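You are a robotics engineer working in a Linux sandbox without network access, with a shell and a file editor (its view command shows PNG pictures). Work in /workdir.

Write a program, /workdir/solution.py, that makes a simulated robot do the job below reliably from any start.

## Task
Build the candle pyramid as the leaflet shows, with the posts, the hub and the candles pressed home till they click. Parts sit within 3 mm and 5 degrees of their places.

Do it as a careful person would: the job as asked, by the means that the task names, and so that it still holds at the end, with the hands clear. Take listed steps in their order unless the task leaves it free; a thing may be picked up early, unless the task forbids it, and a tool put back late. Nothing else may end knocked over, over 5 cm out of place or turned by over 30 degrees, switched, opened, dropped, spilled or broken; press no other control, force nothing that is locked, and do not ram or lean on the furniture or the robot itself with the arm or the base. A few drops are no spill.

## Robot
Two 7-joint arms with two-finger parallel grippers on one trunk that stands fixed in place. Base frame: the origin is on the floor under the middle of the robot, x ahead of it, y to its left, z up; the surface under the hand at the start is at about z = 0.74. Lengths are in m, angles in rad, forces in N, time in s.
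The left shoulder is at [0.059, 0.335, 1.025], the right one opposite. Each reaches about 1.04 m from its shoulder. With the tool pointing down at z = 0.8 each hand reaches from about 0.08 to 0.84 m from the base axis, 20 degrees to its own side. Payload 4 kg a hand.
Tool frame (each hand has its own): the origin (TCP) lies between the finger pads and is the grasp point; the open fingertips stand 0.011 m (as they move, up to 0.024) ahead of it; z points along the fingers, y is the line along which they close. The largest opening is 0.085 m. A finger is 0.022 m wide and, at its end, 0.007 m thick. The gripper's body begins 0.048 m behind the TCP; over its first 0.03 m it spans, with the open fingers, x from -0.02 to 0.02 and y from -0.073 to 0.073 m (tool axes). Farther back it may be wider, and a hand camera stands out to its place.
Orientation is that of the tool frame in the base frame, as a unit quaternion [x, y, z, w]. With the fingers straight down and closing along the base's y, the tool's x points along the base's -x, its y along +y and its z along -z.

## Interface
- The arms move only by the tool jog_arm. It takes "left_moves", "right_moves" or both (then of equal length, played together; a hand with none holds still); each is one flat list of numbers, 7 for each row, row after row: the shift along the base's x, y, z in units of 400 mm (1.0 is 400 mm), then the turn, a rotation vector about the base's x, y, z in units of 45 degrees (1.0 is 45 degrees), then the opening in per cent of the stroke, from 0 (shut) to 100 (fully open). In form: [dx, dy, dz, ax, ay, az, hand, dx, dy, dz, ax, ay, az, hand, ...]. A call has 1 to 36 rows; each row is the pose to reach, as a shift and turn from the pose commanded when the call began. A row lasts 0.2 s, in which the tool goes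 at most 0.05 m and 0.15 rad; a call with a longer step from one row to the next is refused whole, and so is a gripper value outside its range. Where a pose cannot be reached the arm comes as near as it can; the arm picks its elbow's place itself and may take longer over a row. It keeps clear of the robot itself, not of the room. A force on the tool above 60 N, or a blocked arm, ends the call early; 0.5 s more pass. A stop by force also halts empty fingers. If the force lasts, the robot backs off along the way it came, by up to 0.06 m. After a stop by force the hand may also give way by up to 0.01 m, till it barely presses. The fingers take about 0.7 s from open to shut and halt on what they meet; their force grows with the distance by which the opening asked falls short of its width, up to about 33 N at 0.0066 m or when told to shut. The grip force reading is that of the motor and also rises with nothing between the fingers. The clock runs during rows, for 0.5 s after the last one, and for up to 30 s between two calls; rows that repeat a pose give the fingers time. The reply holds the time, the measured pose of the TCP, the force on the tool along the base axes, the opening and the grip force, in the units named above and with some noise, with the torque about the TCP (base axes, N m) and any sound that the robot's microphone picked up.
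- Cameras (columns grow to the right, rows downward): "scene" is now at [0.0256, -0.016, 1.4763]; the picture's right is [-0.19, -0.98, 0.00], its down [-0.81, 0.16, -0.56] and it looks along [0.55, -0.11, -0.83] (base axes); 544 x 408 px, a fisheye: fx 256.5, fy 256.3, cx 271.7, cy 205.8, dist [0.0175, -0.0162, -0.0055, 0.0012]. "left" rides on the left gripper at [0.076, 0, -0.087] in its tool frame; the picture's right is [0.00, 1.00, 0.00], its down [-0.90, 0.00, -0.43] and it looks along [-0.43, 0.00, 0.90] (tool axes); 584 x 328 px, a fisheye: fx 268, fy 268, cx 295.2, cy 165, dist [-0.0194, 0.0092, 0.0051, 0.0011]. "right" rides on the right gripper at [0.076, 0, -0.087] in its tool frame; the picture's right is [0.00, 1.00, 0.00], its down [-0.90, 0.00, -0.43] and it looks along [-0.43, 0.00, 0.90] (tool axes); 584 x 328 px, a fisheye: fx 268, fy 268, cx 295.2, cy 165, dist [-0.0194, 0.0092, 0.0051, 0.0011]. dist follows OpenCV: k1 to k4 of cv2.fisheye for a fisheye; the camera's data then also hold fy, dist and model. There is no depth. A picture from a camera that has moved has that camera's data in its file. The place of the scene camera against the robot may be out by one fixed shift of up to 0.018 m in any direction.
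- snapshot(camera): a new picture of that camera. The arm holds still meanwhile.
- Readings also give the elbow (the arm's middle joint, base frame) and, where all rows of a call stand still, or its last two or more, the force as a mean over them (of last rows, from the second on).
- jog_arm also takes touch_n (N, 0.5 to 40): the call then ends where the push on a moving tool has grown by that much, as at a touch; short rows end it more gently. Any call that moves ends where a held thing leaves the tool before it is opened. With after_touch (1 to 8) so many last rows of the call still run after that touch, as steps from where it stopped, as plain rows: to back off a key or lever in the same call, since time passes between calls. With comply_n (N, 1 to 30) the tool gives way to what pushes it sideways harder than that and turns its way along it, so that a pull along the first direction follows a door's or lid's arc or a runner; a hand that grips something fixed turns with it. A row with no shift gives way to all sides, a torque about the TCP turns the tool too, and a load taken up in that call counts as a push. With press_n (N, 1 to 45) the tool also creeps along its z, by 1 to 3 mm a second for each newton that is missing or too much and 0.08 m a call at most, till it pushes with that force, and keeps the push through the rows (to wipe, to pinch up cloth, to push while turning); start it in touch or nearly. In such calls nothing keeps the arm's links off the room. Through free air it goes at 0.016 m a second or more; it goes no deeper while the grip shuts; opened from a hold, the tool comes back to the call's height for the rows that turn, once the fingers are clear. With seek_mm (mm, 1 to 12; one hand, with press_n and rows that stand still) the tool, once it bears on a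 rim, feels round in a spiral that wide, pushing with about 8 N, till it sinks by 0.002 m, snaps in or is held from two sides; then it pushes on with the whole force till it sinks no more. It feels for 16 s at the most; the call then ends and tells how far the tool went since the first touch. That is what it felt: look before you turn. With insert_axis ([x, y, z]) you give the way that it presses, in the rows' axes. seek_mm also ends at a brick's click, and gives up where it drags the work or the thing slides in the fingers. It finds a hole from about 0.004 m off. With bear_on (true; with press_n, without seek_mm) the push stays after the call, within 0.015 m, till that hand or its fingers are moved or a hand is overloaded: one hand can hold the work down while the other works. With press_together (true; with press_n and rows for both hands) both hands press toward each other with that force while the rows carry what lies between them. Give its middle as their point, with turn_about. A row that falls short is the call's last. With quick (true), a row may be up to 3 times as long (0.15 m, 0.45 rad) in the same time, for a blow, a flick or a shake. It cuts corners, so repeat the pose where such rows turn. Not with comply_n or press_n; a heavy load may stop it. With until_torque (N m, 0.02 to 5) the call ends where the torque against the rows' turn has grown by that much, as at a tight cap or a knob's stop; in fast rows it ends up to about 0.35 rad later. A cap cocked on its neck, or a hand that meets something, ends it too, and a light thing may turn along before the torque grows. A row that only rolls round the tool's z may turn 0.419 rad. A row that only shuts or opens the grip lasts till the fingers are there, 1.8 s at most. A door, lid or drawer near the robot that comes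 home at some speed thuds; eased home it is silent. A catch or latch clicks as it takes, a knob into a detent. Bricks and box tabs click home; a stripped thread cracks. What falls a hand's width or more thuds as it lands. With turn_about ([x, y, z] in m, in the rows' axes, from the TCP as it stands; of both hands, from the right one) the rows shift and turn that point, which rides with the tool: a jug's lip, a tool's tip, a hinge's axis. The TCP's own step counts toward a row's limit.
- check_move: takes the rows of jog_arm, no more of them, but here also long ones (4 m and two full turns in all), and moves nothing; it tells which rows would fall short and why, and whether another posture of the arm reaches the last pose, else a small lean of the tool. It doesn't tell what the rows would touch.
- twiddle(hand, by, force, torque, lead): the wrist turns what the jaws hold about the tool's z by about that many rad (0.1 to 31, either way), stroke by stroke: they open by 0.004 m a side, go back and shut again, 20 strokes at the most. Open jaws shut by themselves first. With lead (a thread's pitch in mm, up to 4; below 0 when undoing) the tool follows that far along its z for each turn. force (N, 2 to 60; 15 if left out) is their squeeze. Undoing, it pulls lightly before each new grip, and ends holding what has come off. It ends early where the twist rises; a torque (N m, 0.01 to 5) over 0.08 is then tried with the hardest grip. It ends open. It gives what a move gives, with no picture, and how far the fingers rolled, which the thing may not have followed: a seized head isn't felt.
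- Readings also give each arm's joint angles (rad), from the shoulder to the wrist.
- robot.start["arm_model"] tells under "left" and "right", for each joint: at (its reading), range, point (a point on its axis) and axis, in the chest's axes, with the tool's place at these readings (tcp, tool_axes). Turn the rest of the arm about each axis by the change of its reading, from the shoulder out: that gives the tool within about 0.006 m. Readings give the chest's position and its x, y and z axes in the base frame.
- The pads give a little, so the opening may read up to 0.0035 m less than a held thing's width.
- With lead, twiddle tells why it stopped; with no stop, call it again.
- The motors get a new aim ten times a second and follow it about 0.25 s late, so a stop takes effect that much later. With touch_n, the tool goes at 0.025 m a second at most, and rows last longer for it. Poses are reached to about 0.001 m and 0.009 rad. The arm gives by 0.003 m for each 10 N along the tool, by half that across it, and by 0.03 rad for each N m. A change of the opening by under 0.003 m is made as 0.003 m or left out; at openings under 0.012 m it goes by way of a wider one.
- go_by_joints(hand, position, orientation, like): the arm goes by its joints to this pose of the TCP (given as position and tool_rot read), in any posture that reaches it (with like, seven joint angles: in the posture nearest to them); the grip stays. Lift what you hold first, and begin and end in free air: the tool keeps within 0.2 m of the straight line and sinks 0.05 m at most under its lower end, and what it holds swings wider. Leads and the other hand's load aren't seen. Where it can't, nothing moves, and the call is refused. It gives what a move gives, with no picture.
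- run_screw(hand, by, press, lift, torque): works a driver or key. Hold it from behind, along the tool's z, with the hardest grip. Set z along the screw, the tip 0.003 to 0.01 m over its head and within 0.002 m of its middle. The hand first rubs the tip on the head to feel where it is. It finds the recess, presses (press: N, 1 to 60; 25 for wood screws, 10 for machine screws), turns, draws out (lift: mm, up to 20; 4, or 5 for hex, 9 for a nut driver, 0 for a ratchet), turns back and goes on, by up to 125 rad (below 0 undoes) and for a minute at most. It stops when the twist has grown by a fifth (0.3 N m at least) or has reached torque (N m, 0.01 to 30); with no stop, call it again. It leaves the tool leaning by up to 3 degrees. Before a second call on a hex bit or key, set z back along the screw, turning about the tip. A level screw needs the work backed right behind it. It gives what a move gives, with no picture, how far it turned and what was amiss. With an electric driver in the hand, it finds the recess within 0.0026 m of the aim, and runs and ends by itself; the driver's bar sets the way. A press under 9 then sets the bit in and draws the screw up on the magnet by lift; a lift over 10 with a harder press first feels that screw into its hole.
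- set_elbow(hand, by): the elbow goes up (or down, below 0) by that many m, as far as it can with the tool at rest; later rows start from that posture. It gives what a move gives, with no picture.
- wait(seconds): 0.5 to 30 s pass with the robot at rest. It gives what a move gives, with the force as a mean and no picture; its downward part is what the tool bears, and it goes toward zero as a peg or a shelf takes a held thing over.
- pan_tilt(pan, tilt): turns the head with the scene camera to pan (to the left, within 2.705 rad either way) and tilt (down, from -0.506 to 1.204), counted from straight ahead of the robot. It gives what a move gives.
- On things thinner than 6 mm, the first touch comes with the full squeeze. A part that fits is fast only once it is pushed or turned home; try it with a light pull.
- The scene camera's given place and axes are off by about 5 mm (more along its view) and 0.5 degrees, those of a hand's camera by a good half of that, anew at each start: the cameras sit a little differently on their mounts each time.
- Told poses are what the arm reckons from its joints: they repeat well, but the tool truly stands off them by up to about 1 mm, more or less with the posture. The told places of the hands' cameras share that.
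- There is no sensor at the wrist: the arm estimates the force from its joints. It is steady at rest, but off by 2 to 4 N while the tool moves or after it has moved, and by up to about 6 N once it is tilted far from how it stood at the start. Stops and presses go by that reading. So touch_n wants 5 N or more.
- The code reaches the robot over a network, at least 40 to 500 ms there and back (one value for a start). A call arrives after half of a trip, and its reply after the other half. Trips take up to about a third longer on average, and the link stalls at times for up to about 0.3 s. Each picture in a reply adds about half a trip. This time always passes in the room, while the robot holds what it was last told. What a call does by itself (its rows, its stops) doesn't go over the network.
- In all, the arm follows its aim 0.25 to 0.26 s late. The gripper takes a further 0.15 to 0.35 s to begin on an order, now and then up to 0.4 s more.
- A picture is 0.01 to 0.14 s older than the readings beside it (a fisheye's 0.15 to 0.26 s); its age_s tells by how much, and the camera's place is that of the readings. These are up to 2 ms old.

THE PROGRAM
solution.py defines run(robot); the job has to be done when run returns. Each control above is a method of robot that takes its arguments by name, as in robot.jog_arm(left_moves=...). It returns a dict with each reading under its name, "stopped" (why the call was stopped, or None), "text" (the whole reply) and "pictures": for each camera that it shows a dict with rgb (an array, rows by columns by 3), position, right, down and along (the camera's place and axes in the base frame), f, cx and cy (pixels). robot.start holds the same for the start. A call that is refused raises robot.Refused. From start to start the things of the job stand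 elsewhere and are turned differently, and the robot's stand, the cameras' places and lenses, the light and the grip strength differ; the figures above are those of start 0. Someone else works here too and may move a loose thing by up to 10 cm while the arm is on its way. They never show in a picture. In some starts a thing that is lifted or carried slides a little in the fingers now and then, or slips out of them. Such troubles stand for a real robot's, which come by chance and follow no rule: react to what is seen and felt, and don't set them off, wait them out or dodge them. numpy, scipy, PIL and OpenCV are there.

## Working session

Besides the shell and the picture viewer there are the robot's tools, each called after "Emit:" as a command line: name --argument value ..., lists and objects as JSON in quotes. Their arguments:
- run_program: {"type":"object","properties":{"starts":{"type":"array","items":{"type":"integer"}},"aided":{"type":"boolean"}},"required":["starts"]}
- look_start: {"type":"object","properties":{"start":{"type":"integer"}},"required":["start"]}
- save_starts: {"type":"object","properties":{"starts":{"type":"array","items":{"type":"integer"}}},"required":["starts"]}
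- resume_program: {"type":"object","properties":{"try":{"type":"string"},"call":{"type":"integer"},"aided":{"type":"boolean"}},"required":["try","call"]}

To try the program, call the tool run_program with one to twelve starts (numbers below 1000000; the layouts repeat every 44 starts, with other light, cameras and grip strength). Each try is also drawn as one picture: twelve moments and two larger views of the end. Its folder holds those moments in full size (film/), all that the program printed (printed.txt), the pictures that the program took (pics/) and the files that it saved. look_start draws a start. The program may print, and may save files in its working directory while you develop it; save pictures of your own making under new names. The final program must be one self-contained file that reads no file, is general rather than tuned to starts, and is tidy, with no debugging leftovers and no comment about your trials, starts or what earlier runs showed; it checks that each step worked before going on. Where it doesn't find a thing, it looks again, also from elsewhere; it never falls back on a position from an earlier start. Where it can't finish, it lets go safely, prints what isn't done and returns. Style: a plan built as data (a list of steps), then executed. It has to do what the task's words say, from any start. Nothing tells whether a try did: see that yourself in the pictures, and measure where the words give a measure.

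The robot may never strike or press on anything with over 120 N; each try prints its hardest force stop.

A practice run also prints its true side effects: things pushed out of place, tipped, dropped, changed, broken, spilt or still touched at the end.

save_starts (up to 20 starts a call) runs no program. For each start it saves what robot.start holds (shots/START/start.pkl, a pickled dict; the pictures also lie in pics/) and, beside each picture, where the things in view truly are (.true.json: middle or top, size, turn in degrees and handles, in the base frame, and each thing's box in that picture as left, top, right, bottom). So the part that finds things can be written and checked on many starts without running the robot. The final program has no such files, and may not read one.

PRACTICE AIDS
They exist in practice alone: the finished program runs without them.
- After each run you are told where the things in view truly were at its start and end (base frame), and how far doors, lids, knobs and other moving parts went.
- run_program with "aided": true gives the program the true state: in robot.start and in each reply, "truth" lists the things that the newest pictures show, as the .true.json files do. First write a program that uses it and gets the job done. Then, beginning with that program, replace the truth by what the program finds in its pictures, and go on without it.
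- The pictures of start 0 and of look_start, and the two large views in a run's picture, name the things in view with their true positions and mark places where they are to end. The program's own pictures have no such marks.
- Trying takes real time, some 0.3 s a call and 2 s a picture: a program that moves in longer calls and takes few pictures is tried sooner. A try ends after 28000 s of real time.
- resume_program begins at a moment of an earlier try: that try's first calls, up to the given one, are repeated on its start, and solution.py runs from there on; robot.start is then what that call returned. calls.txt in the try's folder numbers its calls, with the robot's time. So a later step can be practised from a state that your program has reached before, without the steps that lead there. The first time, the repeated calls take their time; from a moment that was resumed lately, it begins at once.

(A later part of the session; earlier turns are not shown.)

```bash
cd /workdir/dev; cat src/75_grips.py src/60_room.py
```

```text
# ---------------------------------------------------------------- ways to hold the parts

# The tool stands at pose in the part's frame, and ends at end in the frame of the place that the part goes to.
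Grip = namedtuple("Grip", "pose width cost end")
Hold = namedtuple("Hold", "grips spins")
# Grips that lay a part on the mat, how it then lies, and the grips with which it is taken from there.
Detour = namedtuple("Detour", "grips lying then")
ROUND = np.arange(24) * 15 * DEG
EITHER_WAY = (0, 12, -12, 24, -24, 36, -36)
STAND_OFF = 55 * MM     # the hand comes straight at a part from this far
LIFT = 32 * MM          # and lifts it straight by this much
RELEASE = 8 * MM        # the fingers let go by this much


def grips(pinch, width, depths, pitches, yaws=(0,), roll=0, cost=0):
    """Ways to grip a part; the fingertips reach so deep past the point that they pinch."""
    poses = [(frame(np.multiply(pinch, MM)) @ spin(-roll * DEG, 0) @ tool_down(yaw * DEG, pitch * DEG)
              @ frame(UP * (depth * MM - TIP_CLOSED)), cost + 0.25 * (depths[0] - depth) + (pitch / 35) ** 2)
             for depth, pitch, yaw in product(depths, pitches, yaws)]
    return [Grip(pose, width * MM, cost, pose) for pose, cost in poses]


def shallow(pinch, width, depth, pitches):
    """Grips just over a level face; the lowest corners of the fingertips reach so deep under the pinch."""
    return [grips(pinch, width, [(depth - 11 * abs(np.sin(pitch * DEG))) / np.cos(pitch * DEG)], [pitch])[0]
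            for pitch in pitches]


def by_knob(pitch):
    """A grip on the ball of the hub; slanting fingers take it with their lower corners, to reach past its middle."""
    aside = np.interp(pitch, (0, 12, 24, 36), (0, 1.8, 5.4, 6.1))
    grip = grips((0, 0, 27), 17.6, [5.5 if pitch else 7], [pitch])[0]
    pose = grip.pose @ frame((-aside * MM, 0, 0))
    return grip._replace(pose=pose, end=pose)


def by_root(x, z, width, depths, pitches, roll=0, cost=0):
    """Grips on the root of a vane; fingers that lean over its blade stand farther from that."""
    return [grip for pitch, (yaw, sign) in product(pitches, ((0, -1), (180, 1)))
            for grip in grips((x - max(sign * pitch, 0) / 8, 0, z), width, depths, [pitch], [yaw], roll, cost)]


def righting(z, width, depths):
    """Slanting grips, which take a round part from its side and let it stand."""
    return grips((0, 0, z), width, depths, (45, -45, 52, -52, 60, -60, 68), cost=4)


HOLDS = {
    "spindle": Hold(grips((0, 0, 172), 7.6, [20], (0, 15, 30, 45)) + righting(105, 13, [12, 6]), ROUND),
    "snowman": Hold(grips((0, 0, 38), 18, [9], (0, 15, 30, 42)) + righting(20, 23, [5, 3]), ROUND),
    "tree": Hold(grips((0, 0, 21.2), 20.8, [7, 4], (0, 15, 30, 42)) + righting(23, 20.8, [4, 2.5]), ROUND),
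    "post": Hold(grips((0, 0, 141), 20, [15], (0, 15, 30, 42)) + righting(140, 20, [4, 2.5, 1]), ROUND),
    "beam": Hold(shallow((0, 0, 6), 26, 4.3, EITHER_WAY + (46, -46, -54, -62)), (0, np.pi)),
    "candle": Hold(grips((0, 0, 58), 13.8, [14, 8, 3], (0, 4, -4, -8, 15, 30, 42)) + righting(52, 13.8, [2, 0, -1.5, -3]), ROUND),
    "hub": Hold([by_knob(pitch) for pitch in (0, 12, 24, 36)], ROUND),
    "vane": Hold(by_root(11, 6.5, 11.8, [4, 2, 0], EITHER_WAY), (0,)),
}
# Where a round part that lies on its side is gripped to carry it as it lies: heights and widths.
WAISTS = {"spindle": [(70, 13), (105, 13)], "post": [(85, 16.8), (55, 18.6), (112, 15.3)],
          "candle": [(37, 13.8), (16, 13.8), (54, 13.8)], "snowman": [(17.7, 23)], "tree": [(23, 20.8), (6, 24)]}


def laying(name, some, pitch=0, roll=0):
    """The grips, ending with the part in that attitude on the mat, or as near to it as the fingers allow."""
    shape, attitude, laid = KINDS[name].shape, spin(pitch * DEG, 1) @ spin(roll * DEG, 0), []
    lowest = carry(attitude, shape.skin)[:, 2].min()
    for grip in some:
        fingers = carry(attitude @ grip.pose, finger_shape(round((grip.width + RELEASE) / MM)).corners)
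        drop = max(lowest - fingers[:, 2].min() + 0.7 * MM, 0)
        end = shifted(attitude @ grip.pose, -np.append(carry(attitude, shape.middle)[:2], lowest - drop))
        laid.append(grip._replace(cost=grip.cost + 0.6 * drop / MM, end=end))
    return laid


def vane_detours():
    """A vane is laid flat, or from its back onto its side, or else only carried elsewhere."""
    flat, nearly_flat, on_side, on_back = (11, -29.5), (9.5, -34), (-5.6, -77), (0, 167)
    pitches = (0, 8, -8, 16, -16, 30, -30, 45, -45)

    def pinch(x, width, depths, roll, cost):
        return grips((x, 0, 5.9), width, depths, pitches, (0, 180), roll, cost)

    by_faces = by_root(12, 5.9, 11.8, [4, 2, 0, -2], pitches) + pinch(-1, 11.8, [4, 2, 0, -2], 0, 1)
    by_edges = by_root(12, 5.9, 16.7, [4, 2], pitches, -45, 4) + pinch(-1, 16.7, [4, 2], -45, 5)
    by_peg = grips((0, 0, -10), 6.8, [3], (37, -37, 44, -44), (90, -90), 180)
    by_blade = pinch(45, 2, [0, -4], -120, 7) + pinch(70, 2, [0, -4, -8], -120, 7)
    from_below = by_root(12, 5.9, 11.8, [4, 2, 0], pitches, 180, 7) + pinch(16.5, 11.8, [2, 0], 90, 8)
    flatten = (laying("vane", by_faces + by_edges, *flat) + laying("vane", by_peg, -7, -88)
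               + laying("vane", pinch(16.5, 11.8, [2, 0], -90, 2), *nearly_flat))
    tip_over = laying("vane", by_blade, *on_side)
    poses = [way.pose for way in KINDS["vane"].rests]
    return [Detour(flatten, poses[0], HOLDS["vane"].grips), Detour(tip_over, poses[1], flatten),
            Detour(laying("vane", from_below, *on_back), poses[2], flatten + tip_over)]


@lru_cache(maxsize=None)
def detours(name):
    """The ways to lay down a part that cannot go straight to its seat."""
    if name == "vane":
        return vane_detours()
    ways, upright, usual = [], np.eye(4), HOLDS[name].grips
    if name not in ("spindle", "post"):
        ways.append(Detour(laying(name, usual), upright, usual))
    if name in WAISTS:
        some = [grip for (z, width), (sign, yaw) in product(WAISTS[name], ((1, 0), (-1, 180)))
                for grip in grips((0, 0, z), width, [8, 5, 2], sign * np.array([90, 75, 105, 60, 120]), [yaw])]
        ways.append(Detour(laying(name, some, ON_SIDE[name][1]), rest(FLAT, *ON_SIDE[name]).pose, usual))
    if name == "beam":
        some = [grip for x in (0, 35, -35) for grip in grips((x, 0, 6), 12, [2], EITHER_WAY, (0, 180), 90, abs(x) / 20)]
        ways.append(Detour(laying(name, some, roll=35), upright, usual))
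    if name == "hub":
        some = grips((0, 0, 9), 75.2, [2], [-110, -125], [180]) + grips((0, 0, 9), 75.2, [2], [110, 125])
        ways.append(Detour(laying(name, some, 55), upright, usual))
    return ways


# ---------------------------------------------------------------- choosing a move

# The hand takes the part with the tool at grasp (in the part's frame) and brings it from origin to goal.
Move = namedtuple("Move", "cost hand part grasp width opening origin goal grip", defaults=[None])


def backed(pose, distance=STAND_OFF):
    return pose @ frame(-UP * distance)


def pick_cost(room, pose, width):
    """The cost of the room at a grasp, and the opening to come in with."""
    if not np.isfinite(room.crowding(pose, width + 5 * MM)):
        return np.inf, None
    return cheapest([(cost, min(width + extra * MM, FULL_OPENING)) for cost, extra in ((0, 22), (0.4, 14), (1.2, 8), (2.5, 5))],
                    lambda opening: room.worst([backed(pose, back) for back in (0, 0.012, 0.03, 0.05)], opening))


def best_grasp(room, hand, pose, grip, spins):
    """The cost of taking a part at a pose with a grip, and the tool's pose for it."""
    poses = [pose @ spin(angle) @ grip.pose for angle in spins]
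    return cheapest([(hand.effort(pose, backed(pose), shifted(pose, UP * LIFT)), pose) for pose in poses],
                    lambda pose: pick_cost(room, pose, grip.width)[0])


def best_setting(room, hand, poses, width, hover):
    """The cost of the easiest of some tool poses to come down to, and that pose."""
    return cheapest([(hand.effort(pose, shifted(pose, UP * hover)), pose) for pose in poses],
                    lambda pose: room.worst([shifted(pose, UP * hover * k / 3) for k in range(4)], width + RELEASE))


def best_move(scene, parts, hold, goals, hover):
    """The easiest way to bring one of the parts down on one of the goals; None if there is none."""
    whole = Room(scene.bodies, TABLE_Z)
    rooms = {part: Room(scene.without(part), TABLE_Z) for part in parts}
    goal_room = rooms[parts[0]] if len(parts) == 1 else whole

    @lru_cache(maxsize=None)
    def setting(hand, i):
        return best_setting(goal_room, hand, [goal @ hold.grips[i].end for goal in goals], hold.grips[i].width, hover)

    @lru_cache(maxsize=None)
    def taking(hand, i, part):
        return best_grasp(rooms[part], hand, part.pose, hold.grips[i], hold.spins)

    def surcharge(option):
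        cost = taking(*option)[0]
        return cost + setting(*option[:2])[0] if np.isfinite(cost) else cost

    options = [(grip.cost + scene.letdowns[hand, id(grip)], (hand, i, part))
               for hand, part in product(scene.hands, parts) for i, grip in enumerate(hold.grips)]
    for cost, (hand, i, part) in islice(ranked(options, surcharge), 8):
        start, end, width = taking(hand, i, part)[1], setting(hand, i)[1], hold.grips[i].width
        grasp, opening = inverse(part.pose) @ start, pick_cost(rooms[part], start, width)[1]
        laden = hand.imagined(shifted(start, UP * LIFT), width, Body(part.name, part.shape, inverse(grasp)))
        if (whole.route(hand.imagined(hand.home, opening), backed(start))
                and rooms[part].route(laden, shifted(end, UP * hover))):
            return Move(cost, hand, part, grasp, width, opening, part.pose, end @ inverse(grasp), hold.grips[i])
    return None


def free_places(scene, parts, lying):
    """A few places on the mat with room for a part, the handiest first, each with the headings that fit."""
    shape, others = parts[0].shape, scene.without(*parts) if len(parts) == 1 else scene.bodies
    cells = MAT_AREA[0] + CELL * np.indices((np.ptp(MAT_AREA, axis=0) / CELL).astype(int)).transpose(1, 2, 0)
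    free = np.zeros(cells.shape[:2], np.uint8)
    cv2.fillConvexPoly(free, ((scene.table - MAT_AREA[0]) / CELL).astype(np.int32)[:, ::-1], 1)
    free = cv2.erode(free, np.ones((11, 11)))
    free[norm(cells - scene.base.middle[:2]) < (SWEEP + 0.03 if parts[0].name == "vane" else 0.1)] = 0
    for body in others:
        taken = ((body.points()[:, :2] - MAT_AREA[0]) / CELL).astype(np.int32)
        cv2.fillConvexPoly(free, cv2.convexHull(taken[:, ::-1].copy()), 0)
    space = cv2.distanceTransform(free, cv2.DIST_L2, 3) * CELL
    places = np.array(list(product(np.arange(0.3, 0.8, 0.02), np.arange(-0.54, 0.55, 0.02))))
    prints = np.array([carry(spin(yaw) @ lying, shape.skin[::5])[:, :2] for yaw in ROUND[::2]])
    under = ((places[:, None, None] + prints - MAT_AREA[0]) / CELL).astype(int)
    room = space[under[..., 0], under[..., 1]].min(2)
    costs = np.where(room.max(1) > 0.012, norm(places - (0.42, 0)) - 8 * np.minimum(room, 0.04).mean(1), np.inf)
    for _ in range(8):
        if np.isfinite(costs.min()):
            best = costs.argmin()
            costs[norm(places - places[best]) < 0.07] = np.inf
            yield [frame((*places[best], TABLE_Z)) @ spin(yaw) for yaw in ROUND[::2][room[best] > 0.012]]


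def best_detour(scene, parts, wanted=None):
    """The easiest way to lay one of the parts down on a free place, if possible so that both hands get at it.

    wanted holds the hands and grips with which it has to be taken from there, where not all will do.
    """
    hold, room = HOLDS[parts[0].name], Room(scene.without(*parts), TABLE_Z)

    def takers(pose, then):
        pairs = wanted or list(product(scene.hands, then))
        return sum(any(best_grasp(room, hand, pose, grip, hold.spins)[0] < 4 for user, grip in pairs if user is hand)
                   for hand in scene.hands)

    for some, lying, then in detours(parts[0].name):
        if any(np.isfinite(best_grasp(Room(scene.without(part), TABLE_Z), hand, part.pose, grip, hold.spins)[0])
               for part, hand, grip in product(parts, scene.hands, some)):
            lying = shifted(lying, -carry(lying, parts[0].shape.middle) * (1, 1, 0))
            places = list(free_places(scene, parts, lying))
            count = lru_cache(None)(lambda i, j: takers(places[i][j] @ lying, then))
            for least, (i, goals) in product((2, 1), enumerate(places)):
                goals = [goal for j, goal in enumerate(goals) if count(i, j) >= least]
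                if move := goals and best_move(scene, parts, Hold(some, hold.spins), goals, LIFT):
                    return move
    return None


def ridges(part):
    """Points on top of a lying part on which a fingertip can bear."""
    if part.name in WAISTS and lean(part.pose) > 45 * DEG:
        return [carry(part.pose, UP * z * MM) + UP * width / 2 * MM for z, width in WAISTS[part.name]]
    points = part.points()
    top = points[points[:, 2] > points[:, 2].max() - 4 * MM]
    return [top[norm(top - top.mean(0)).argmin()]]


def best_drag(scene, part):
    """The hand, the tool's pose and the stroke that draw a part farthest into the open; None if there are none.

    A round part rolls half as far as the fingertips go, so these begin as far behind its ridge as they can.
    """
    room, points, options = Room(scene.without(part), TABLE_Z), part.points(), []
    for yaw, behind in product(ROUND, np.array([19, 13, 9, 6, 4.5]) * MM):
        way = np.append(polar(1.0, yaw), 0)
        space = np.mean([room.tree.query(points + way * behind * share)[0].clip(0, 0.025) for share in (0, 0.5, 1)])
        space -= room.tree.query(points)[0].clip(0, 0.025).mean()
        for ridge, roll, flip in product(ridges(part), (4, -4, 20, -20, 35, -35), (0, np.pi)):
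            pose = placed(spin(yaw) @ spin(roll * DEG, 0) @ tool_down(flip), ridge + way * (11 * MM - behind))
            touch, stroke = pose @ frame((0, 7 * MM * np.sign(pose[2, 1]), -TIP_CLOSED)), 2 * way * (behind - 1.5 * MM)
            options += [(hand.effort(touch, shifted(touch, stroke + UP * LIFT)) - 2 * space / MM, (hand, touch, stroke))
                        for hand in scene.hands if space > 0]
    return cheapest(options, lambda option: room.worst([option[1], shifted(*option[1:])], 0))[1]


def swung(rotor, angle):
    """The motion of a rotor's turn."""
    return rotor.pose @ spin(angle) @ inverse(rotor.pose)


def best_turn(scene, rotor, angle):
    """The easiest way to turn the spindle, the hub by itself or a vane, or the base by the beam; else None."""
    handles = [body for body in scene.named("vane") + scene.named("beam") if body.carrier is rotor]
    rooms = {handle: Room(scene.without(handle), TABLE_Z) for handle in handles + [rotor] * (rotor.name in ROTORS)}
    still = Room([body for body in scene.without(rotor) if not body.rides_on(rotor)], TABLE_Z)
    swings = [swung(rotor, part) for part in np.linspace(0, angle, 7)]
    options = []
    for hand, handle in product(scene.hands, rooms):
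        for grip, twist in product(*HOLDS[handle.name]):
            start = handle.pose @ spin(twist) @ grip.pose
            if hand.strain(start) < 1:
                arc = [swing @ start for swing in swings]
                if np.ptp([hand.posture(pose)[3] for pose in arc]) < np.pi:
                    cost = grip.cost + hand.effort(*arc, backed(arc[0]), backed(arc[-1]))
                    options.append((cost, (hand, handle, start, grip.width)))

    def crowding(option):
        _, handle, start, width = option
        return max(pick_cost(rooms[handle], start, width)[0], still.worst([swing @ start for swing in swings], width))

    cost, best = cheapest(options, crowding)
    if best is None:
        return None
    hand, handle, start, width = best
    return Move(cost, hand, handle, inverse(handle.pose) @ start, width, pick_cost(rooms[handle], start, width)[1],
                handle.pose, swings[-1] @ handle.pose)


# ---------------------------------------------------------------- keeping clear

@lru_cache(maxsize=None)
def hand_hull(opening_mm):
    """The planes of the hand's blocks, ten to a block and the two pads first, and its corners."""
    fingers, wrist = finger_shape(opening_mm), wrist_shape()
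    blocks = fingers.blocks[0:4:2] + fingers.blocks[1:4:2] + fingers.blocks[4:] + wrist.blocks
    planes = np.vstack([np.resize(planes, (10, 4)) for planes in blocks]) * (1, 1, 1, -1)
    return planes.astype(np.float32), np.vstack([fingers.corners, wrist.corners])


class Room:
    """The things that a hand has to keep clear of."""

    def __init__(self, bodies, floor):
        points = np.vstack([body.points() for body in bodies])
        self.columns = np.ascontiguousarray(level(points, 1).T, np.float32)
        self.tree = cKDTree(points)
        self.floor = floor

    def clearance(self, pose, opening):
        """The room left at the finger pads, at the rest of the hand, and above the table."""
        planes, corners = hand_hull(round(opening / MM))
        local = inverse(pose).astype(np.float32) @ self.columns
        near = local[:, (np.abs(local[0] - 0.01) < 0.115) & (np.abs(local[1]) < 0.1) & (local[2] < 0.05) & (local[2] > -0.39)]
        gaps = (planes @ near).reshape(len(planes) // 10, 10, -1).max(1).min(1, initial=0.05)
        return gaps[:2].min(), gaps[2:].min(), (corners @ pose[2, :3]).min() + pose[2, 3] - self.floor

    def crowding(self, pose, opening):
        """A cost for how tightly the hand stands at its work."""
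        pads, rest, table = self.clearance(pose, opening)
        if pads < 1 * MM or rest < 4 * MM or table < 0.5 * MM:
            return np.inf
        return 2 * max(1 - pads / (6 * MM), 0) ** 2 + 3 * max(1 - rest / (25 * MM), 0) ** 2

    def worst(self, poses, opening):
        cost = 0
        for pose in poses:
            cost = max(cost, self.crowding(pose, opening)) if np.isfinite(cost) else cost
        return cost

    def leeway(self, hand, pose):
        """The least room left around a hand and its load."""
        least = min(self.clearance(pose, hand.grip if hand.load is None else hand.opening))
        if hand.load is None:
            return least
        points = carry(pose @ hand.load.local, hand.load.shape.skin[::2])
        nearest = self.tree.query(points, distance_upper_bound=0.05)[0].min() - 2 * MM
        return min(least, nearest, points[:, 2].min() - self.floor)

    def route(self, hand, goal):
        """Poses that take a hand to a goal, over and around what stands in the way; None if there are none."""
        start = hand.pose
        ends = [(end, self.leeway(hand, end) - 2 * MM) for end in (start, goal)]

        def is_clear(poses):
            for pose in poses[2::3] + poses[1::3] + poses[::3]:
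                allowed = [room + 0.1 * norm(pose[:2, 3] - end[:2, 3]) + 0.005 * gap(pose, end)[1] for end, room in ends]
                if self.leeway(hand, pose) < min(0.022, *allowed):
                    return False
            return True

        def exits(end):
            inward, tilt = unit((hand.shoulder - end[:3, 3]) * (1, 1, 0)), np.cross(-UP, end[:3, 2])
            across = np.cross(UP, inward)
            shifts = [0 * UP, -unit(end[:3, 2] * (1, 1, 0)) * 0.06, inward * 0.07, inward * 0.17]
            tilts = [0 * UP, -0.7 * tilt]
            if hand.posture(end)[0] > FULL_REACH - 0.06:
                shifts += [across * 0.08, across * -0.08]
                tilts += [across * 0.2, across * 0.45]
            poses = [frame(end[:3, 3] + shift + UP * rise, tilt) @ placed(end, 0 * UP)
                     for rise, shift, tilt in product((0, 0.04, 0.09, 0.15, 0.22, 0.3), shifts, tilts)]
            return [pose for pose in poses if hand.reaches(pose) or gap(pose, end)[0] + gap(pose, end)[1] < MM]

        ups, overs = exits(start), exits(goal)
        can_leave = lru_cache(None)(lambda i: is_clear(line(start, ups[i], 0.012)))
        can_enter = lru_cache(None)(lambda j: is_clear(line(overs[j], goal, 0.012)))
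        lengths = [(norm(np.diff([p[:3, 3] for p in (start, up, over, goal)], axis=0)) @ (1, 1.3, 1), i, j)
                   for i, up in enumerate(ups) for j, over in enumerate(overs)]
        for _, i, j in sorted(lengths):
            if can_leave(i) and can_enter(j):
                up, over = ups[i], overs[j]
                for winding in (0, 1, -1):
                    way = line(start, up, 0.03) + [up] + line(up, over, winding=winding) + [over] + line(over, goal, 0.03)
                    if hand.can_follow(way):
                        if is_clear(line(up, over, 0.02, 0.1, winding)):
                            return way
                        break
        return None
```

```bash
cd /workdir/dev; cat src/15_dev.py src/26_kinds.py src/30_view.py src/40_fit.py logs.py lib.py ed.py t58.py
```

```text
import pickle, time, warnings  #DEV
warnings.filterwarnings("ignore", "Gimbal")  #DEV
T0 = time.time()  #DEV
np.set_printoptions(suppress=True, linewidth=200, precision=1)  #DEV
DEV = dict(views=[], truth=None, time=0, scene=None, out=open('notes.txt', 'w') if __name__ != 'lib' else None)  #DEV
def note(*a):  #DEV
    print(f"[{DEV['time']:.0f}|{time.time() - T0:.0f}|{time.process_time():.0f}]", *[f"{x:.2f}" if isinstance(x, (float, np.floating)) else x for x in a], file=DEV["out"], flush=True)  #DEV
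def show(pose):  #DEV
    return f"{pose[:3, 3] * 1000}{Rotation.from_matrix(pose[:3, :3]).as_euler('ZYX', degrees=True)}"  #DEV
def diff(a, b):  #DEV
    return f"{(b[:3, 3] - a[:3, 3]) * 1000}{turn_between(a, b) / DEG}"  #DEV
def dev_move(hand, poses, options, reply):  #DEV
    DEV["time"] = reply["time"]  #DEV
    extra = [l for l in reply["text"].split("\n") if not l.startswith(("left_", "right_", "chest", "head", "time", "truth", "stopped"))]  #DEV
    note("   mv", hand.side[0], len(poses), hand.pose[:3, 3] * 1000, "err", diff(poses[-1], hand.pose), "w", hand.opening * 1000, "F", hand.force, "q", hand.joints, options or "", (reply["stopped"] or "")[:75], *[e[:300] for e in extra if "joints allow" not in e])  #DEV
def dev_view(view, picture):  #DEV
    view.index = len(DEV["views"])  #DEV
    DEV["views"].append(dict(picture, hand=view.hand.side, tool=view.hand.pose, opening=view.hand.opening, truth=DEV["truth"], tag="", rgb=cv2.imencode(".png", picture["rgb"])[1]))  #DEV
    dev_state()  #DEV
def dev_state(tag=None):  #DEV
    v = DEV["views"][-1]  #DEV
    v["tag"] = tag or v["tag"]  #DEV
    scene = DEV["scene"]  #DEV
    if scene:  #DEV
        v["bodies"] = [(b.name, b.pose) for b in scene.bodies]  #DEV
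        v["mount"] = [h.mount_error for h in scene.hands if h.side == v["hand"]][0]  #DEV
def dev_save():  #DEV
    pickle.dump(DEV["views"], open("log.pkl", "wb"))  #DEV
def report(tag, b, before):  #DEV
    note(tag, b.name, diff(before, b.pose), "sup", b.support, b.contrast, b.seen); dev_state(tag + " " + b.name)  #DEV
def dev_truth(part):  #DEV
    some = [t for t in DEV["truth"] or [] if part.name in t["name"]]  #DEV
    if some:  #DEV
        t = min(some, key=lambda t: norm(t["centre"] - part.middle))  #DEV
        if norm(t["centre"] - part.middle) < 0.04: note("TRUTH", part.name, (t["centre"] - part.middle) * 1000, "yaw", t["yaw"], round(heading(part.pose) / DEG), "tilt", t["tilt"], lean(part.pose) / DEG)  #DEV
def dev_final():  #DEV
    T = {}  #DEV
    for v in DEV["views"][-4:]:  #DEV
        for t in v["truth"] or []: T[t["name"], *np.round(t["centre"], 2)] = f'{t["name"].split()[-1]}:{t["centre"][2] * 1000:.0f}/{t["tilt"]}'  #DEV
    note("FINAL", *sorted(T.values()))  #DEV
# ---------------------------------------------------------------- how things lie

Rest = namedtuple("Rest", "pose yaws slack")
# rests are the ways in which things of a kind are laid out, falls those in which they may land when dropped.
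Kind = namedtuple("Kind", "shape count rests falls", defaults=[[]])
# How far a thing may be off a first guess: sideways, in height (both mm) and in tilt (degrees).
FLAT, RACKED, TUMBLED, PROPPED = (5, 0.3, 0.2), (5, 2, 0.7), (6, 3, 6), (30, 0.1, 0.2)


def rest(slack, z=0, pitch=0, roll=0, every=360, period=360):
    """A way to lie on the mat, and the headings to try it in."""
    pose = frame(UP * z * MM) @ spin(pitch * DEG, 1) @ spin(roll * DEG, 0)
    return Rest(pose, np.arange(0, period, every) * DEG, slack)


def tumbled(*ways, lifts=(0, 22)):
    """Ways to lie after a fall, on the mat and on top of a rack or the base."""
    return [rest(TUMBLED, z + lift, *more) for lift in lifts for z, *more in ways]


UPRIGHT = (0,)
ON_SIDE = {"spindle": (51.7, 104.5), "post": (10, 90), "candle": (6.9, 90), "snowman": (13, 95), "tree": (13.2, 98.5)}
VANE_WAYS = [(13, 11, -30, 10), (6.3, -5.6, -77, 10), (12.8, 0, 167, 10)]
KINDS = {
    "leaflet": Kind(leaflet_shape(), 1, [Rest(np.eye(4), np.arange(-50, 51, 5) * DEG, PROPPED)]),
    "base": Kind(base_shape(), 1, [rest(FLAT, every=8, period=180)]),
    "long rack": Kind(rack_shape(250, 70, 18), 1, [rest(FLAT, every=5, period=180)]),
    "rack": Kind(rack_shape(170, 48, 21), 3, [rest(FLAT, every=6, period=180)]),
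    "beam": Kind(beam_shape(), 1, [rest(FLAT, every=6, period=180)],
                 tumbled((0, 0, 0, 6, 180), (13, 0, 90, 6, 180), (12, 8, 0, 6))),
    "hub": Kind(hub_shape(), 1, [rest(FLAT)], tumbled(UPRIGHT, (11, 17, 0, 45), (33, 155, 0, 30))),
    "spindle": Kind(spindle_shape(), 1, [rest(RACKED, 3)], tumbled((*ON_SIDE["spindle"], 0, 8), (0.6, 24, 0, 15))),
    "post": Kind(post_shape(), 2, [rest(RACKED, 5)], tumbled((*ON_SIDE["post"], 0, 6), (10, 82, 0, 6), (32, 98, 0, 6))),
    "candle": Kind(candle_shape(), 4, [rest(RACKED, 4)], [rest(FLAT), *tumbled((*ON_SIDE["candle"], 0, 10))]),
    "snowman": Kind(snowman_shape(), 1, [rest(FLAT)], tumbled(UPRIGHT, (*ON_SIDE["snowman"], 0, 12))),
    "tree": Kind(tree_shape(), 2, [rest(FLAT)], tumbled(UPRIGHT, (*ON_SIDE["tree"], 0, 12))),
    "vane": Kind(vane_shape(), 6, tumbled(*VANE_WAYS, (22, 0, 0, 10), (13.5, 2, 2, 10), lifts=[0]),
                 tumbled((12, 0, 128.5, 10), (6.7, -8, 90, 10), lifts=[0]) + tumbled(*VANE_WAYS, lifts=[22])),
}


# ---------------------------------------------------------------- pictures

class View:
    """One picture of a fisheye camera, with the hand that took it and what that carried in front of it."""

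    def __init__(self, picture, hand, carried):
        axes = np.column_stack([picture["right"], picture["down"], picture["along"]])
        self.told = frame(picture["position"], Rotation.from_matrix(axes).as_rotvec())
        self.hand, self.carried = hand, carried
        self.focal = np.array([picture["f"], picture["fy"]])
        self.centre = np.array([picture["cx"], picture["cy"]])
        self.dist = np.array(picture["dist"])
        self.rgb = cv2.GaussianBlur(picture["rgb"].astype(np.float32), (0, 0), 0.6)
        self.size = np.array(self.rgb.shape[1::-1])
        self.colours = colour_chances(self.rgb)

    @property
    def pose(self):
        return self.told @ self.hand.mount_error

    def project(self, points):
        local = carry(inverse(self.pose), points)
        radius = np.hypot(local[..., 0], local[..., 1]) + 1e-12
        angle = np.minimum(np.arctan2(radius, local[..., 2]), 1.4)
        bent = angle * np.polyval([*self.dist[::-1], 1], angle * angle)
        return local[..., :2] * (bent / radius)[..., None] * self.focal + self.centre

    def covers(self, pixels, margin=3):
        inside = ((pixels > margin) & (pixels < self.size - 1 - margin)).all(-1)
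        return inside & (norm((pixels - self.centre) / self.focal) < 1.02)

    def silhouette(self, body):
        """The pixels that a body takes up, with a small margin."""
        flat = (np.indices(self.size[::-1] // 2)[::-1].transpose(1, 2, 0) * 2 + 0.5 - self.centre) / self.focal
        angles = np.linspace(0, 1.4, 50)
        angle = np.interp(norm(flat), angles * np.polyval([*self.dist[::-1], 1], angles ** 2), angles)
        camera = inverse(body.pose) @ self.pose
        far = carry(camera, 2 * np.dstack([unit(flat) * np.sin(angle)[..., None], np.cos(angle)]))
        mask = body.shape.may_hide(far, camera[:3, 3])
        mask[mask] = body.shape.hides(far[mask], camera[:3, 3])
        return cv2.dilate(mask.repeat(2, 0).repeat(2, 1).astype(np.uint8), np.ones((3, 3))) > 0

    @staticmethod
    def sample(image, pixels):
        grid = pixels.astype(np.float32).reshape(-1, pixels.shape[-2], 2)
        values = cv2.remap(image, grid, None, cv2.INTER_LINEAR, borderMode=cv2.BORDER_REPLICATE)
        return values.reshape(pixels.shape[:-1] + image.shape[2:])

    def chance(self, colour, pixels):
        return self.sample(self.colours[colour], pixels) / np.float32(255)


# ---------------------------------------------------------------- fitting outlines to pictures

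class Body:
    """A thing with a shape and a pose; it may ride on a hand or on another body."""

    def __init__(self, name, shape, pose, slack=TUMBLED):
        self.name, self.shape, self.slack = name, shape, slack
        self.carrier, self.local = None, pose
        self.support = 0.0      # the share of its outline that the last fit found
        self.contrast = 0.0     # how well that outline parts its colour from other colours
        self.seen = 0           # how many points of its outline were in sight
        self.lost = False       # it has moved and has to be found again
        self.witnesses = []     # the hands that have measured it from near by, as it lies now
        self.clicked = False

    @property
    def pose(self):
        return self.local if self.carrier is None else self.carrier.pose @ self.local

    @pose.setter
    def pose(self, pose):
        self.local = pose if self.carrier is None else inverse(self.carrier.pose) @ pose

    def ride_on(self, carrier):
        pose, self.carrier = self.pose, carrier
        self.pose = pose

    def rides_on(self, other):
        return self.carrier is other or (isinstance(self.carrier, Body) and self.carrier.rides_on(other))

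    @property
    def middle(self):
        return carry(self.pose, self.shape.middle)

    @property
    def merit(self):
        return self.support + self.contrast

    @property
    def evidence(self):
        """Ranks poses of one thing in the same views; an outline that shows more of the thing counts for more."""
        return self.seen * (self.merit - 0.6)

    def points(self):
        return carry(self.pose, self.shape.skin)


def in_sight(points, eye, bodies):
    """Which of the points none of the bodies hides from the eye."""
    keep = np.ones(len(points), bool)
    for body in bodies:
        back = inverse(body.pose)
        targets, source = carry(back, points[keep]), carry(back, eye)
        if body.shape.may_hide(targets, source).any():
            keep[keep] = ~body.shape.hides(targets, source)
    return keep


def visible_outline(body, view, others):
    """The outline of a body as far as a view shows it."""
    eye = view.pose[:3, 3]
    rows = body.shape.outline(carry(inverse(body.pose), eye))
    rotation = body.pose[:3, :3].T
    points, tangents, outs = carry(body.pose, rows[:, :3]), rows[:, 3:6] @ rotation, rows[:, 6:9] @ rotation
    pixels = view.project(points)
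    probes = points + rows[:, 11:14] @ rotation * 0.4 * MM
    keep = view.covers(pixels) & (norm(np.cross(tangents, unit(eye - points))) > 0.3)
    keep[keep] = in_sight(probes[keep], eye, [body, *view.carried] + [b for b in others if b is not body])
    points, pixels = points[keep], pixels[keep]
    along = view.project(points + tangents[keep] * 0.1 * MM) - pixels
    normals = unit(along[:, ::-1] * (1, -1))
    outward = view.project(points + outs[keep] * 0.1 * MM) - pixels
    normals *= np.where((outward * normals).sum(1) < 0, -1, 1)[:, None]
    return points, pixels, normals, rows[keep, 9].astype(int), rows[keep, 10] > 0


def edge_candidates(view, pixels, normals, colours, boundary, reach):
    """For each outline point the three likeliest edges along its normal: offsets, merits, colour steps."""
    offsets = np.arange(-reach - 2.5, reach + 2.6, 0.5)
    lines = pixels[:, None] + normals[:, None] * offsets[:, None]
    side = normals[:, None, ::-1] * (0.8, -0.8)
    rgb = (view.sample(view.rgb, lines + side) + view.sample(view.rgb, lines - side)) / 2
    step = norm(rgb[:, 6:-2] - rgb[:, 2:-6])
    light = rgb.sum(2)
    own = (1.5 - 1.7 * light / (light.max(1, keepdims=True) + 1)).clip(0, 1)
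    for colour in np.unique(colours[colours != HOLE]):
        own[colours == colour] = view.chance(colour, lines[colours == colour])
    inner, outer = own[:, :-8], own[:, 8:]
    match = np.where(boundary[:, None], inner * (1 - 0.7 * outer), 0.3 * inner * outer)
    merit = step / (step + 25) * (0.12 + 0.88 * match)
    left, middle, right = step[:, :-2], step[:, 1:-1], step[:, 2:]
    merit = np.where((middle > left) & (middle >= right) & (middle > 7), merit[:, 1:-1], 0)
    exact = offsets[5:-5] + 0.25 * (left - right) / np.minimum(left - 2 * middle + right, -1e-6)
    best = np.argsort(-merit, 1)[:, :3]
    return [np.take_along_axis(a, best, 1) for a in (exact, merit, (inner - outer)[:, 1:-1])]


def pixel_rates(view, points, pixels, normals):
    """How far outline points move along their normals in the picture as they move in space."""
    moved = view.project(points[:, None] + np.eye(3) * 0.1 * MM) - pixels[:, None]
    return (moved * normals[:, None]).sum(2) / (0.1 * MM)


def motion_rates(rates, points, about):
    """The same for a shift and a turn in the frame about."""
    axes = about[:3, :3]
    return np.hstack([rates @ axes, np.cross(points - about[:3, 3], rates) @ axes])


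def fit(freedoms, views, others=(), reaches=(8, 4, 2), mount=None):
    """Moves bodies till their outlines lie on the pictures' edges.

    freedoms maps each body to (a frame, six standard deviations of its shift
    and turn in that frame).  With mount (six deviations) the camera's place
    on the hand is fitted as well.
    """
    bodies = list(freedoms)
    scene = bodies + [b for b in others if b not in freedoms]
    starts = [b.pose for b in bodies]
    hand = views[0].hand
    mount_start = hand.mount_error
    scale = np.concatenate([freedoms[b][1] for b in bodies] + ([] if mount is None else [mount]))
    state = np.zeros(len(scale))
    for reach in reaches:
        blocks = []
        for i, body in enumerate(bodies):
            for view in views:
                points, pixels, normals, colours, boundary = visible_outline(body, view, scene)
                if len(points) < 3:
                    continue
                rates = pixel_rates(view, points, pixels, normals)
                rows = np.zeros((len(points), len(scale)))
                rows[:, 6 * i:6 * i + 6] = motion_rates(rates, points, freedoms[body][0])
                if mount is not None:
                    rows[:, -6:] = -motion_rates(rates, points, view.pose)
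                found = edge_candidates(view, pixels, normals, colours, boundary, reach)
                blocks.append((rows * scale, *found, boundary, np.full(len(points), i)))
        if not blocks:
            for body in bodies:
                body.support = body.contrast = body.seen = 0
            return
        rows, offsets, merits, steps, boundary, owner = (np.concatenate(c) for c in zip(*blocks))
        change = np.zeros(len(scale))
        for width in np.geomspace(max(reach / 2, 0.7), max(reach / 6, 0.5), 6):
            misses = offsets - (rows @ change)[:, None]
            likely = merits * np.exp(-0.5 * (misses / width) ** 2)
            total = likely.sum(1) + 1e-9
            weights = total / (total + 0.15) / max(width, 1.0) ** 2
            normal = rows.T @ (rows * weights[:, None]) + np.eye(len(scale))
            pull = rows.T @ (weights * (likely * misses).sum(1) / total) - state - change
            change += np.linalg.solve(normal, pull)
        state += change
        for i, body in enumerate(bodies):
            about, move = freedoms[body][0], (state * scale)[6 * i:6 * i + 6]
            body.pose = about @ frame(move[:3], move[3:]) @ inverse(about) @ starts[i]
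        if mount is not None:
            hand.mount_error = mount_start @ frame((state * scale)[-6:-3], (state * scale)[-3:])
    near = np.exp(-0.5 * ((offsets - (rows @ change)[:, None]) / 0.8) ** 2) * (merits > 0)
    for i, body in enumerate(bodies):
        mine = (owner == i) & boundary
        body.seen = int(mine.sum())
        body.support = near.max(1)[mine].sum() / max(body.seen, 1)
        body.contrast = (near * steps.clip(0)).max(1)[mine].sum() / max(body.seen, 1)


def freedom(about, shift, rise, tilt, turn):
    """How far a thing is free to move across and along a frame's z (mm), and to tilt and turn (degrees)."""
    return about, np.array([shift * MM, shift * MM, rise * MM, tilt * DEG, tilt * DEG, turn * DEG])


from lib import *
import glob
def shape_of(name,cache={}):
    if name not in cache:
        f=globals().get(name.replace(' ','_')+'_shape'); cache[name]=(KINDS[name].shape if 'KINDS' in globals() and name in KINDS else f() if f and name!='rack' else None)
    return cache[name]
def load(run):
    d=run if os.path.isdir(str(run)) else glob.glob(f'/workdir/runs/{int(run):03d}_*')[0]
    L=pickle.load(open(d+'/log.pkl','rb'))
    for p in L:
        if p['rgb'].ndim<3: p['rgb']=cv2.imdecode(p['rgb'],1)
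    return L
class H:
    def __init__(s,m): s.mount_error=m
def view_of(p,hand=None):
    v=View(p,hand or H(p.get('mount',np.eye(4))),[Body('f',finger_shape(round(p['opening']/MM)),p['tool'])]); v.pic=p; return v
def bodies_of(p): return [Body(n,shape_of(n),P) for n,P in p.get('bodies',[]) if shape_of(n)]
if __name__=='__main__':
    # logs.py run scale idx[:name|:full] ...
    L=load(sys.argv[1]); ims=[]
    if len(sys.argv)==2: print([(i,p['hand'][0],p['tag']) for i,p in enumerate(L)]); sys.exit()
    for a in sys.argv[3:]:
        i,*n=a.split(':'); p=L[int(i)]; v=view_of(p); B=bodies_of(p); sc=float(sys.argv[2])
        if n and n[0]=='raw': box=[int(x) for x in n[1].split(',')] if len(n)>1 else (0,0,584,328); im=cv2.resize(p['rgb'][box[1]:box[3],box[0]:box[2],::-1],None,fx=sc,fy=sc,interpolation=cv2.INTER_CUBIC)
        else: im=draw(v,[b for b in B if not n or n[0]=='all' or b.name in n[0].split(',')],B,scale=sc,box=[int(x) for x in n[1].split(',')] if len(n)>1 else None if n else (0,0,584,328))
        cv2.putText(im,f"{i} {p['tag']}",(3,12),0,0.45,(0,255,255),1); ims.append(im)
    sheet(ims,'/workdir/v/a.png',1760)
import glob,pickle,sys,time,json,os
_src=''.join(open(f).read() for f in sorted(glob.glob(os.path.dirname(os.path.abspath(__file__))+'/src/*.py')))
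open('/tmp/_sol.py','w').write(_src)
exec(compile(_src,'/tmp/_sol.py','exec'))
np.set_printoptions(suppress=True,linewidth=200,precision=2)
if 'colour_chances' not in globals():
    def colour_chances(rgb): return np.full((8,)+rgb.shape[:2],200,np.uint8)
class FakeHand:
    def __init__(s,e=np.zeros(6)): s.mount_error=frame(e[:3],e[3:])
def draw(view,bodies,others=(),scale=4,pad=14,box=None):
    out=[visible_outline(b,view,list(bodies)+list(others)) for b in bodies]
    px=np.vstack([o[1] for o in out]); bd=np.concatenate([o[4] for o in out])
    if box is None:
        if not len(px): return np.zeros((10,10,3),np.uint8)
        lo=np.maximum(px.min(0)-pad,0).astype(int); hi=np.minimum(px.max(0)+pad,view.size).astype(int)
    else: lo,hi=np.array(box[:2]),np.array(box[2:])
    im=cv2.resize((255*(view.rgb[lo[1]:hi[1],lo[0]:hi[0],::-1]/255)**0.8).astype(np.uint8),None,fx=scale,fy=scale,interpolation=cv2.INTER_CUBIC)
    for p,b in zip((px-lo+0.5)*scale-0.5,bd): cv2.circle(im,tuple((p*16).round().astype(int)),14 if scale>2 else 8,(255,0,255) if b else (255,255,0),-1,cv2.LINE_AA,4)
    return im
def sheet(ims,out,width=1700):
    rows=[[]]
    for a in ims:
        if sum(b.shape[1]+3 for b in rows[-1])+a.shape[1]>width and rows[-1]: rows.append([])
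        rows[-1].append(a)
    R=[]
    for r in rows:
        h=max(a.shape[0] for a in r); R.append(np.hstack([np.pad(a,((0,h-a.shape[0]+3),(0,3),(0,0))) for a in r]))
    w=max(a.shape[1] for a in R); cv2.imwrite(out,np.vstack([np.pad(a,((0,0),(0,w-a.shape[1]),(0,0))) for a in R]))
def shapefit(make,params,free,groups,rounds=5,reach=3):
    """groups: list of (body, views, freedom fn). Gauss-Newton on shape parameters and poses."""
    from scipy.spatial import cKDTree
    params=dict(params)
    for it in range(rounds):
        sh=make(**params); alts=[make(**{**params,k:params[k]+0.3}) for k in free]
        n=len(free)+6*len(groups); H=np.zeros((n,n)); g=np.zeros(n); H[:len(free),:len(free)]+=np.eye(len(free))*0.3
        for gi,(b,views,fr) in enumerate(groups):
            b.shape=sh; fit({b:fr(b)},views,reaches=(reach,2)); about,sig=fr(b); o=len(free)+6*gi
            H[o:o+6,o:o+6]+=np.diag(1/sig**2)
            for v in views:
                P,px,nm,col,bd=visible_outline(b,v,[])
                if len(P)<3: continue
                J=np.zeros((len(P),n)); J[:,o:o+6]=motion_rates(pixel_rates(v,P,px,nm),P,about); ok=np.ones(len(P),bool)
                for k,a in enumerate(alts):
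                    P2,px2,nm2,_,_=visible_outline(Body('',a,b.pose),v,[])
                    d,j=cKDTree(np.c_[P2,nm2*0.002]).query(np.c_[P,nm*0.002]); ok&=d<0.0018
                    J[:,k]=((px2[j]-px)*(nm+nm2[j])/2).sum(1)/0.3
                off,mer,_=edge_candidates(v,px,nm,col,bd,reach)
                wd=max(0.7,reach/2*0.7**it); lk=mer*np.exp(-0.5*(off/wd)**2); t=lk.sum(1)+1e-9; w=t/(t+0.15)*ok; r=(lk*off).sum(1)/t
                H+=J.T@(J*w[:,None]); g+=J.T@(w*r)
        d=np.linalg.solve(H,g)
        for k,x in zip(free,d): params[k]+=float(np.clip(x*1.3,-1.5,1.5))
    sd=np.sqrt(np.diag(np.linalg.inv(H)))
    print(', '.join(f'{k}={params[k]:.2f}({s:.2f})' for k,s in zip(free,sd)),'support',[round(g[0].support,2) for g in groups])
    for b,views,fr in groups: b.shape=make(**params); fit({b:fr(b)},views,reaches=(2,2))
    return params
def sub(p,a,b,n=1):
    p='/workdir/dev/src/'+p; s=open(p).read(); assert s.count(a)>=1,(p,a); open(p,'w').write(s.replace(a,b) if n==0 else s.replace(a,b,n))
def cut(p,a,b,new):
    p='/workdir/dev/src/'+p; s=open(p).read(); i=s.index(a); j=s.index(b,i) if b else len(s); open(p,'w').write(s[:i]+new+s[j:])
from logs import *
import seats
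B,tb=pickle.load(open('scenes/back15.pkl','rb'))
s=Scene(seats.R0); s.bodies=[Body(a,KINDS[a].shape,b) for a,b in B]; s.floor=TABLE_Z; s.table=tb
for h in s.hands: h.pose=h.home; h.roll=h.posture(h.home)[3]
v=[b for b in s.named('vane') if b.pose[2,3]<.8][0]
for k in range(5):
    t=time.time(); m=best_detour(s,[v]); print(show(v.pose), m and (round(m.cost,1),m.hand.side,m.width,show(m.goal)),round(time.time()-t))
    if not m: break
    P=m.goal; K=KINDS['vane']; roll=np.degrees(np.arctan2(P[2,1],P[2,2])); r=(K.rests[0] if -42<roll<25 else K.rests[1] if -132<roll<=-42 else K.rests[2]).pose
    mid=carry(P,v.shape.middle); P=spin(heading(P))@r; v.pose=shifted(P,np.append((mid-carry(P,v.shape.middle))[:2],TABLE_Z))
    if r is K.rests[0].pose: break
```

```bash
cd /workdir/dev; export OMP_NUM_THREADS=1; ls /workdir/runs | tail -20; grep -v "   mv" ../runs/026_start26/notes.txt | head -30 | cut -c1-250; cat det.py | head -40; python3 logs.py ../runs/026_start26 1 0:raw 1:raw 2:raw 3:raw 4:raw 5:raw 6:raw 7:raw 8:raw 9:raw 10:raw 11:raw
```

```text
019_start1
020_start1
021_start20
021_start21
023_start21
024_start15
024_start20
024_start27
025_start15
025_start17
025_start25
025_start27
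026_start15
026_start22
026_start23
026_start24
026_start26
026_start27
026_start28
026_start32
[79|70|4] mount left [-0.2  2.6  4.6][-0.1  0.   0.2] [520.1 -88.1 739.7][172.4  -0.1  -0. ] 0.77
[79|71|4] mount right [5.7 0.7 3.9][-0.5  0.  -0.1] [521.2 -87.5 739.7][172.6  -0.1  -0. ] 0.62
[79|82|7] locate leaflet 1 [(0.64, 2)]
[79|113|15] locate post 2 [(1.1, 0), (0.84, 1)]
[154|195|29] mount left [-1.1  2.4  4. ][-0.1  0.   0.2] [520.5 -87.4 739.8][172.5   0.4  -0.1] 0.66
[154|195|29] mount right [5.1 0.1 3.7][-0.5  0.1 -0.1] [521.  -87.3 739.8][172.6   0.4  -0.1] 0.65
[192|246|37] examine vane ('[ 0.1  0.1 -0.2][1.1 0.3 0.4]', 2, 0.82, 0.38)
[192|246|37] TRUTH vane [-0.6  1.3  1.1] yaw 8.00 9 tilt 2 2.17
[192|785|498] DETOUR 2.77 right 11.80 [ 496.7 -267.5  761.9][ 8.6  1.2 -1.8] [454.9 101.2 753. ][-150.    11.   -29.5]
[228|800|498] pre vane [-0.2  0.   0.1][-0.1  0.   0.1] sup 0.84 0.33 171
[228|800|498] TRUTH vane [-0.3  1.1  1.1] yaw 8.00 9 tilt 2 2.23
[233|803|498] closed vane 12.00 of 11.80
[244|813|498] held vane [-0.4  0.2 -0.5][-0.5  0.5  0.4] sup 0.76 0.51 140
[244|814|498] TRUTH vane [-0.4 -0.2  0.7] yaw -150.00 -150 tilt 30 30.95
[282|844|505] examine vane ('[-0.1 -0.4  1. ][ 0.5 -0.   0.5]', 32, 0.75, 0.63)
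[282|844|505] TRUTH vane [-0.6  0.2 -0.3] yaw -150.00 -150 tilt 32 31.60
[282|858|515] DETOUR 2.73 left 11.80 [455.4 101.1 753.7][-149.8   11.   -29.8] [454.9 101.2 753. ][-150.    11.   -29.5]
[312|872|516] pre vane [-0.3 -1.1 -0.3][-0.1 -0.  -0.6] sup 0.77 0.65 175
[312|872|516] TRUTH vane [-0.   0.9 -0.1] yaw -150.00 -150 tilt 32 31.50
[317|875|516] closed vane 12.00 of 11.80
[321|879|516] held vane [ 0.6  0.  -0.6][-0.7  1.1  0.2] sup 0.79 0.61 155
[321|879|516] TRUTH vane [-0.7  1.1 -1. ] yaw -150.00 -150 tilt 33 30.71
[344|901|523] examine vane ('[-0.8  1.  -0.2][1.1 0.3 0.8]', 32, 0.79, 0.67)
[344|901|523] TRUTH vane [-0.6  0.3  0.1] yaw -150.00 -149 tilt 32 32.48
[344|910|532] DETOUR 2.82 left 11.80 [454.4 102.2 753.3][-149.5   11.   -30.8] [454.9 101.2 753. ][-150.    11.   -29.5]
[370|922|532] pre vane [-0.2 -0.8 -0.3][-0.1 -0.1 -0.6] sup 0.73 0.63 175
[370|922|532] TRUTH vane [-0.2  0.8  0.4] yaw -150.00 -150 tilt 32 32.34
[376|925|532] closed vane 12.00 of 11.80
[380|929|533] held vane [ 0.6  0.1 -0.5][-0.7  1.1  0.3] sup 0.82 0.63 155
[380|929|533] TRUTH vane [-0.3 -0.1 -0.3] yaw -150.00 -150 tilt 32 31.01
from lib import *
import lib, sim
def load(f):
    B,tb=pickle.load(open(f,'rb')); M=sim.Mock(); sim.M=M; DEV['out']=open('/tmp/x.txt','w'); s=Scene(M); M.scene=s
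    for h in s.hands: h.straighten(); h.pose=h.home
    s.bodies=[Body(a,KINDS[a].shape,b) for a,b,c in B]; s.table=tb; s.floor=TABLE_Z
    for b,(a,_,c) in zip(s.bodies,B):
        if c: b.ride_on(s.named(c)[0])
    return s
def plot(s,extra=(),S=900):
    im=np.full((int(.9*S),int(1.4*S),3),255,np.uint8); P=lambda p:np.c_[(0.7-p[:,1])*S,(1.1-p[:,0])*S].astype(np.int32)
    cv2.polylines(im,[P(s.table)],True,(0,160,0))
    pts=np.vstack([b.points() for b in s.bodies]); pts=pts[np.argsort(pts[:,2])]
    col=cv2.applyColorMap(np.clip((pts[:,2]-.74)/.25*255,0,255).astype(np.uint8)[:,None],cv2.COLORMAP_JET)[:,0]
    for p,c in zip(P(pts),col): cv2.circle(im,tuple(map(int,p)),1,tuple(map(int,c)),-1)
    for e in extra:
        for p in P(e): cv2.circle(im,tuple(map(int,p)),2,(0,0,0),-1)
    return im
if __name__=='__main__':
    ims=[]
    for f in sys.argv[1:]:
        s=load(f); ims.append(plot(s,S=600))
        for v in s.named('vane'):
            if not v.carrier: print(f,show(v.pose))
    sheet(ims,'/workdir/v/a.png')
```

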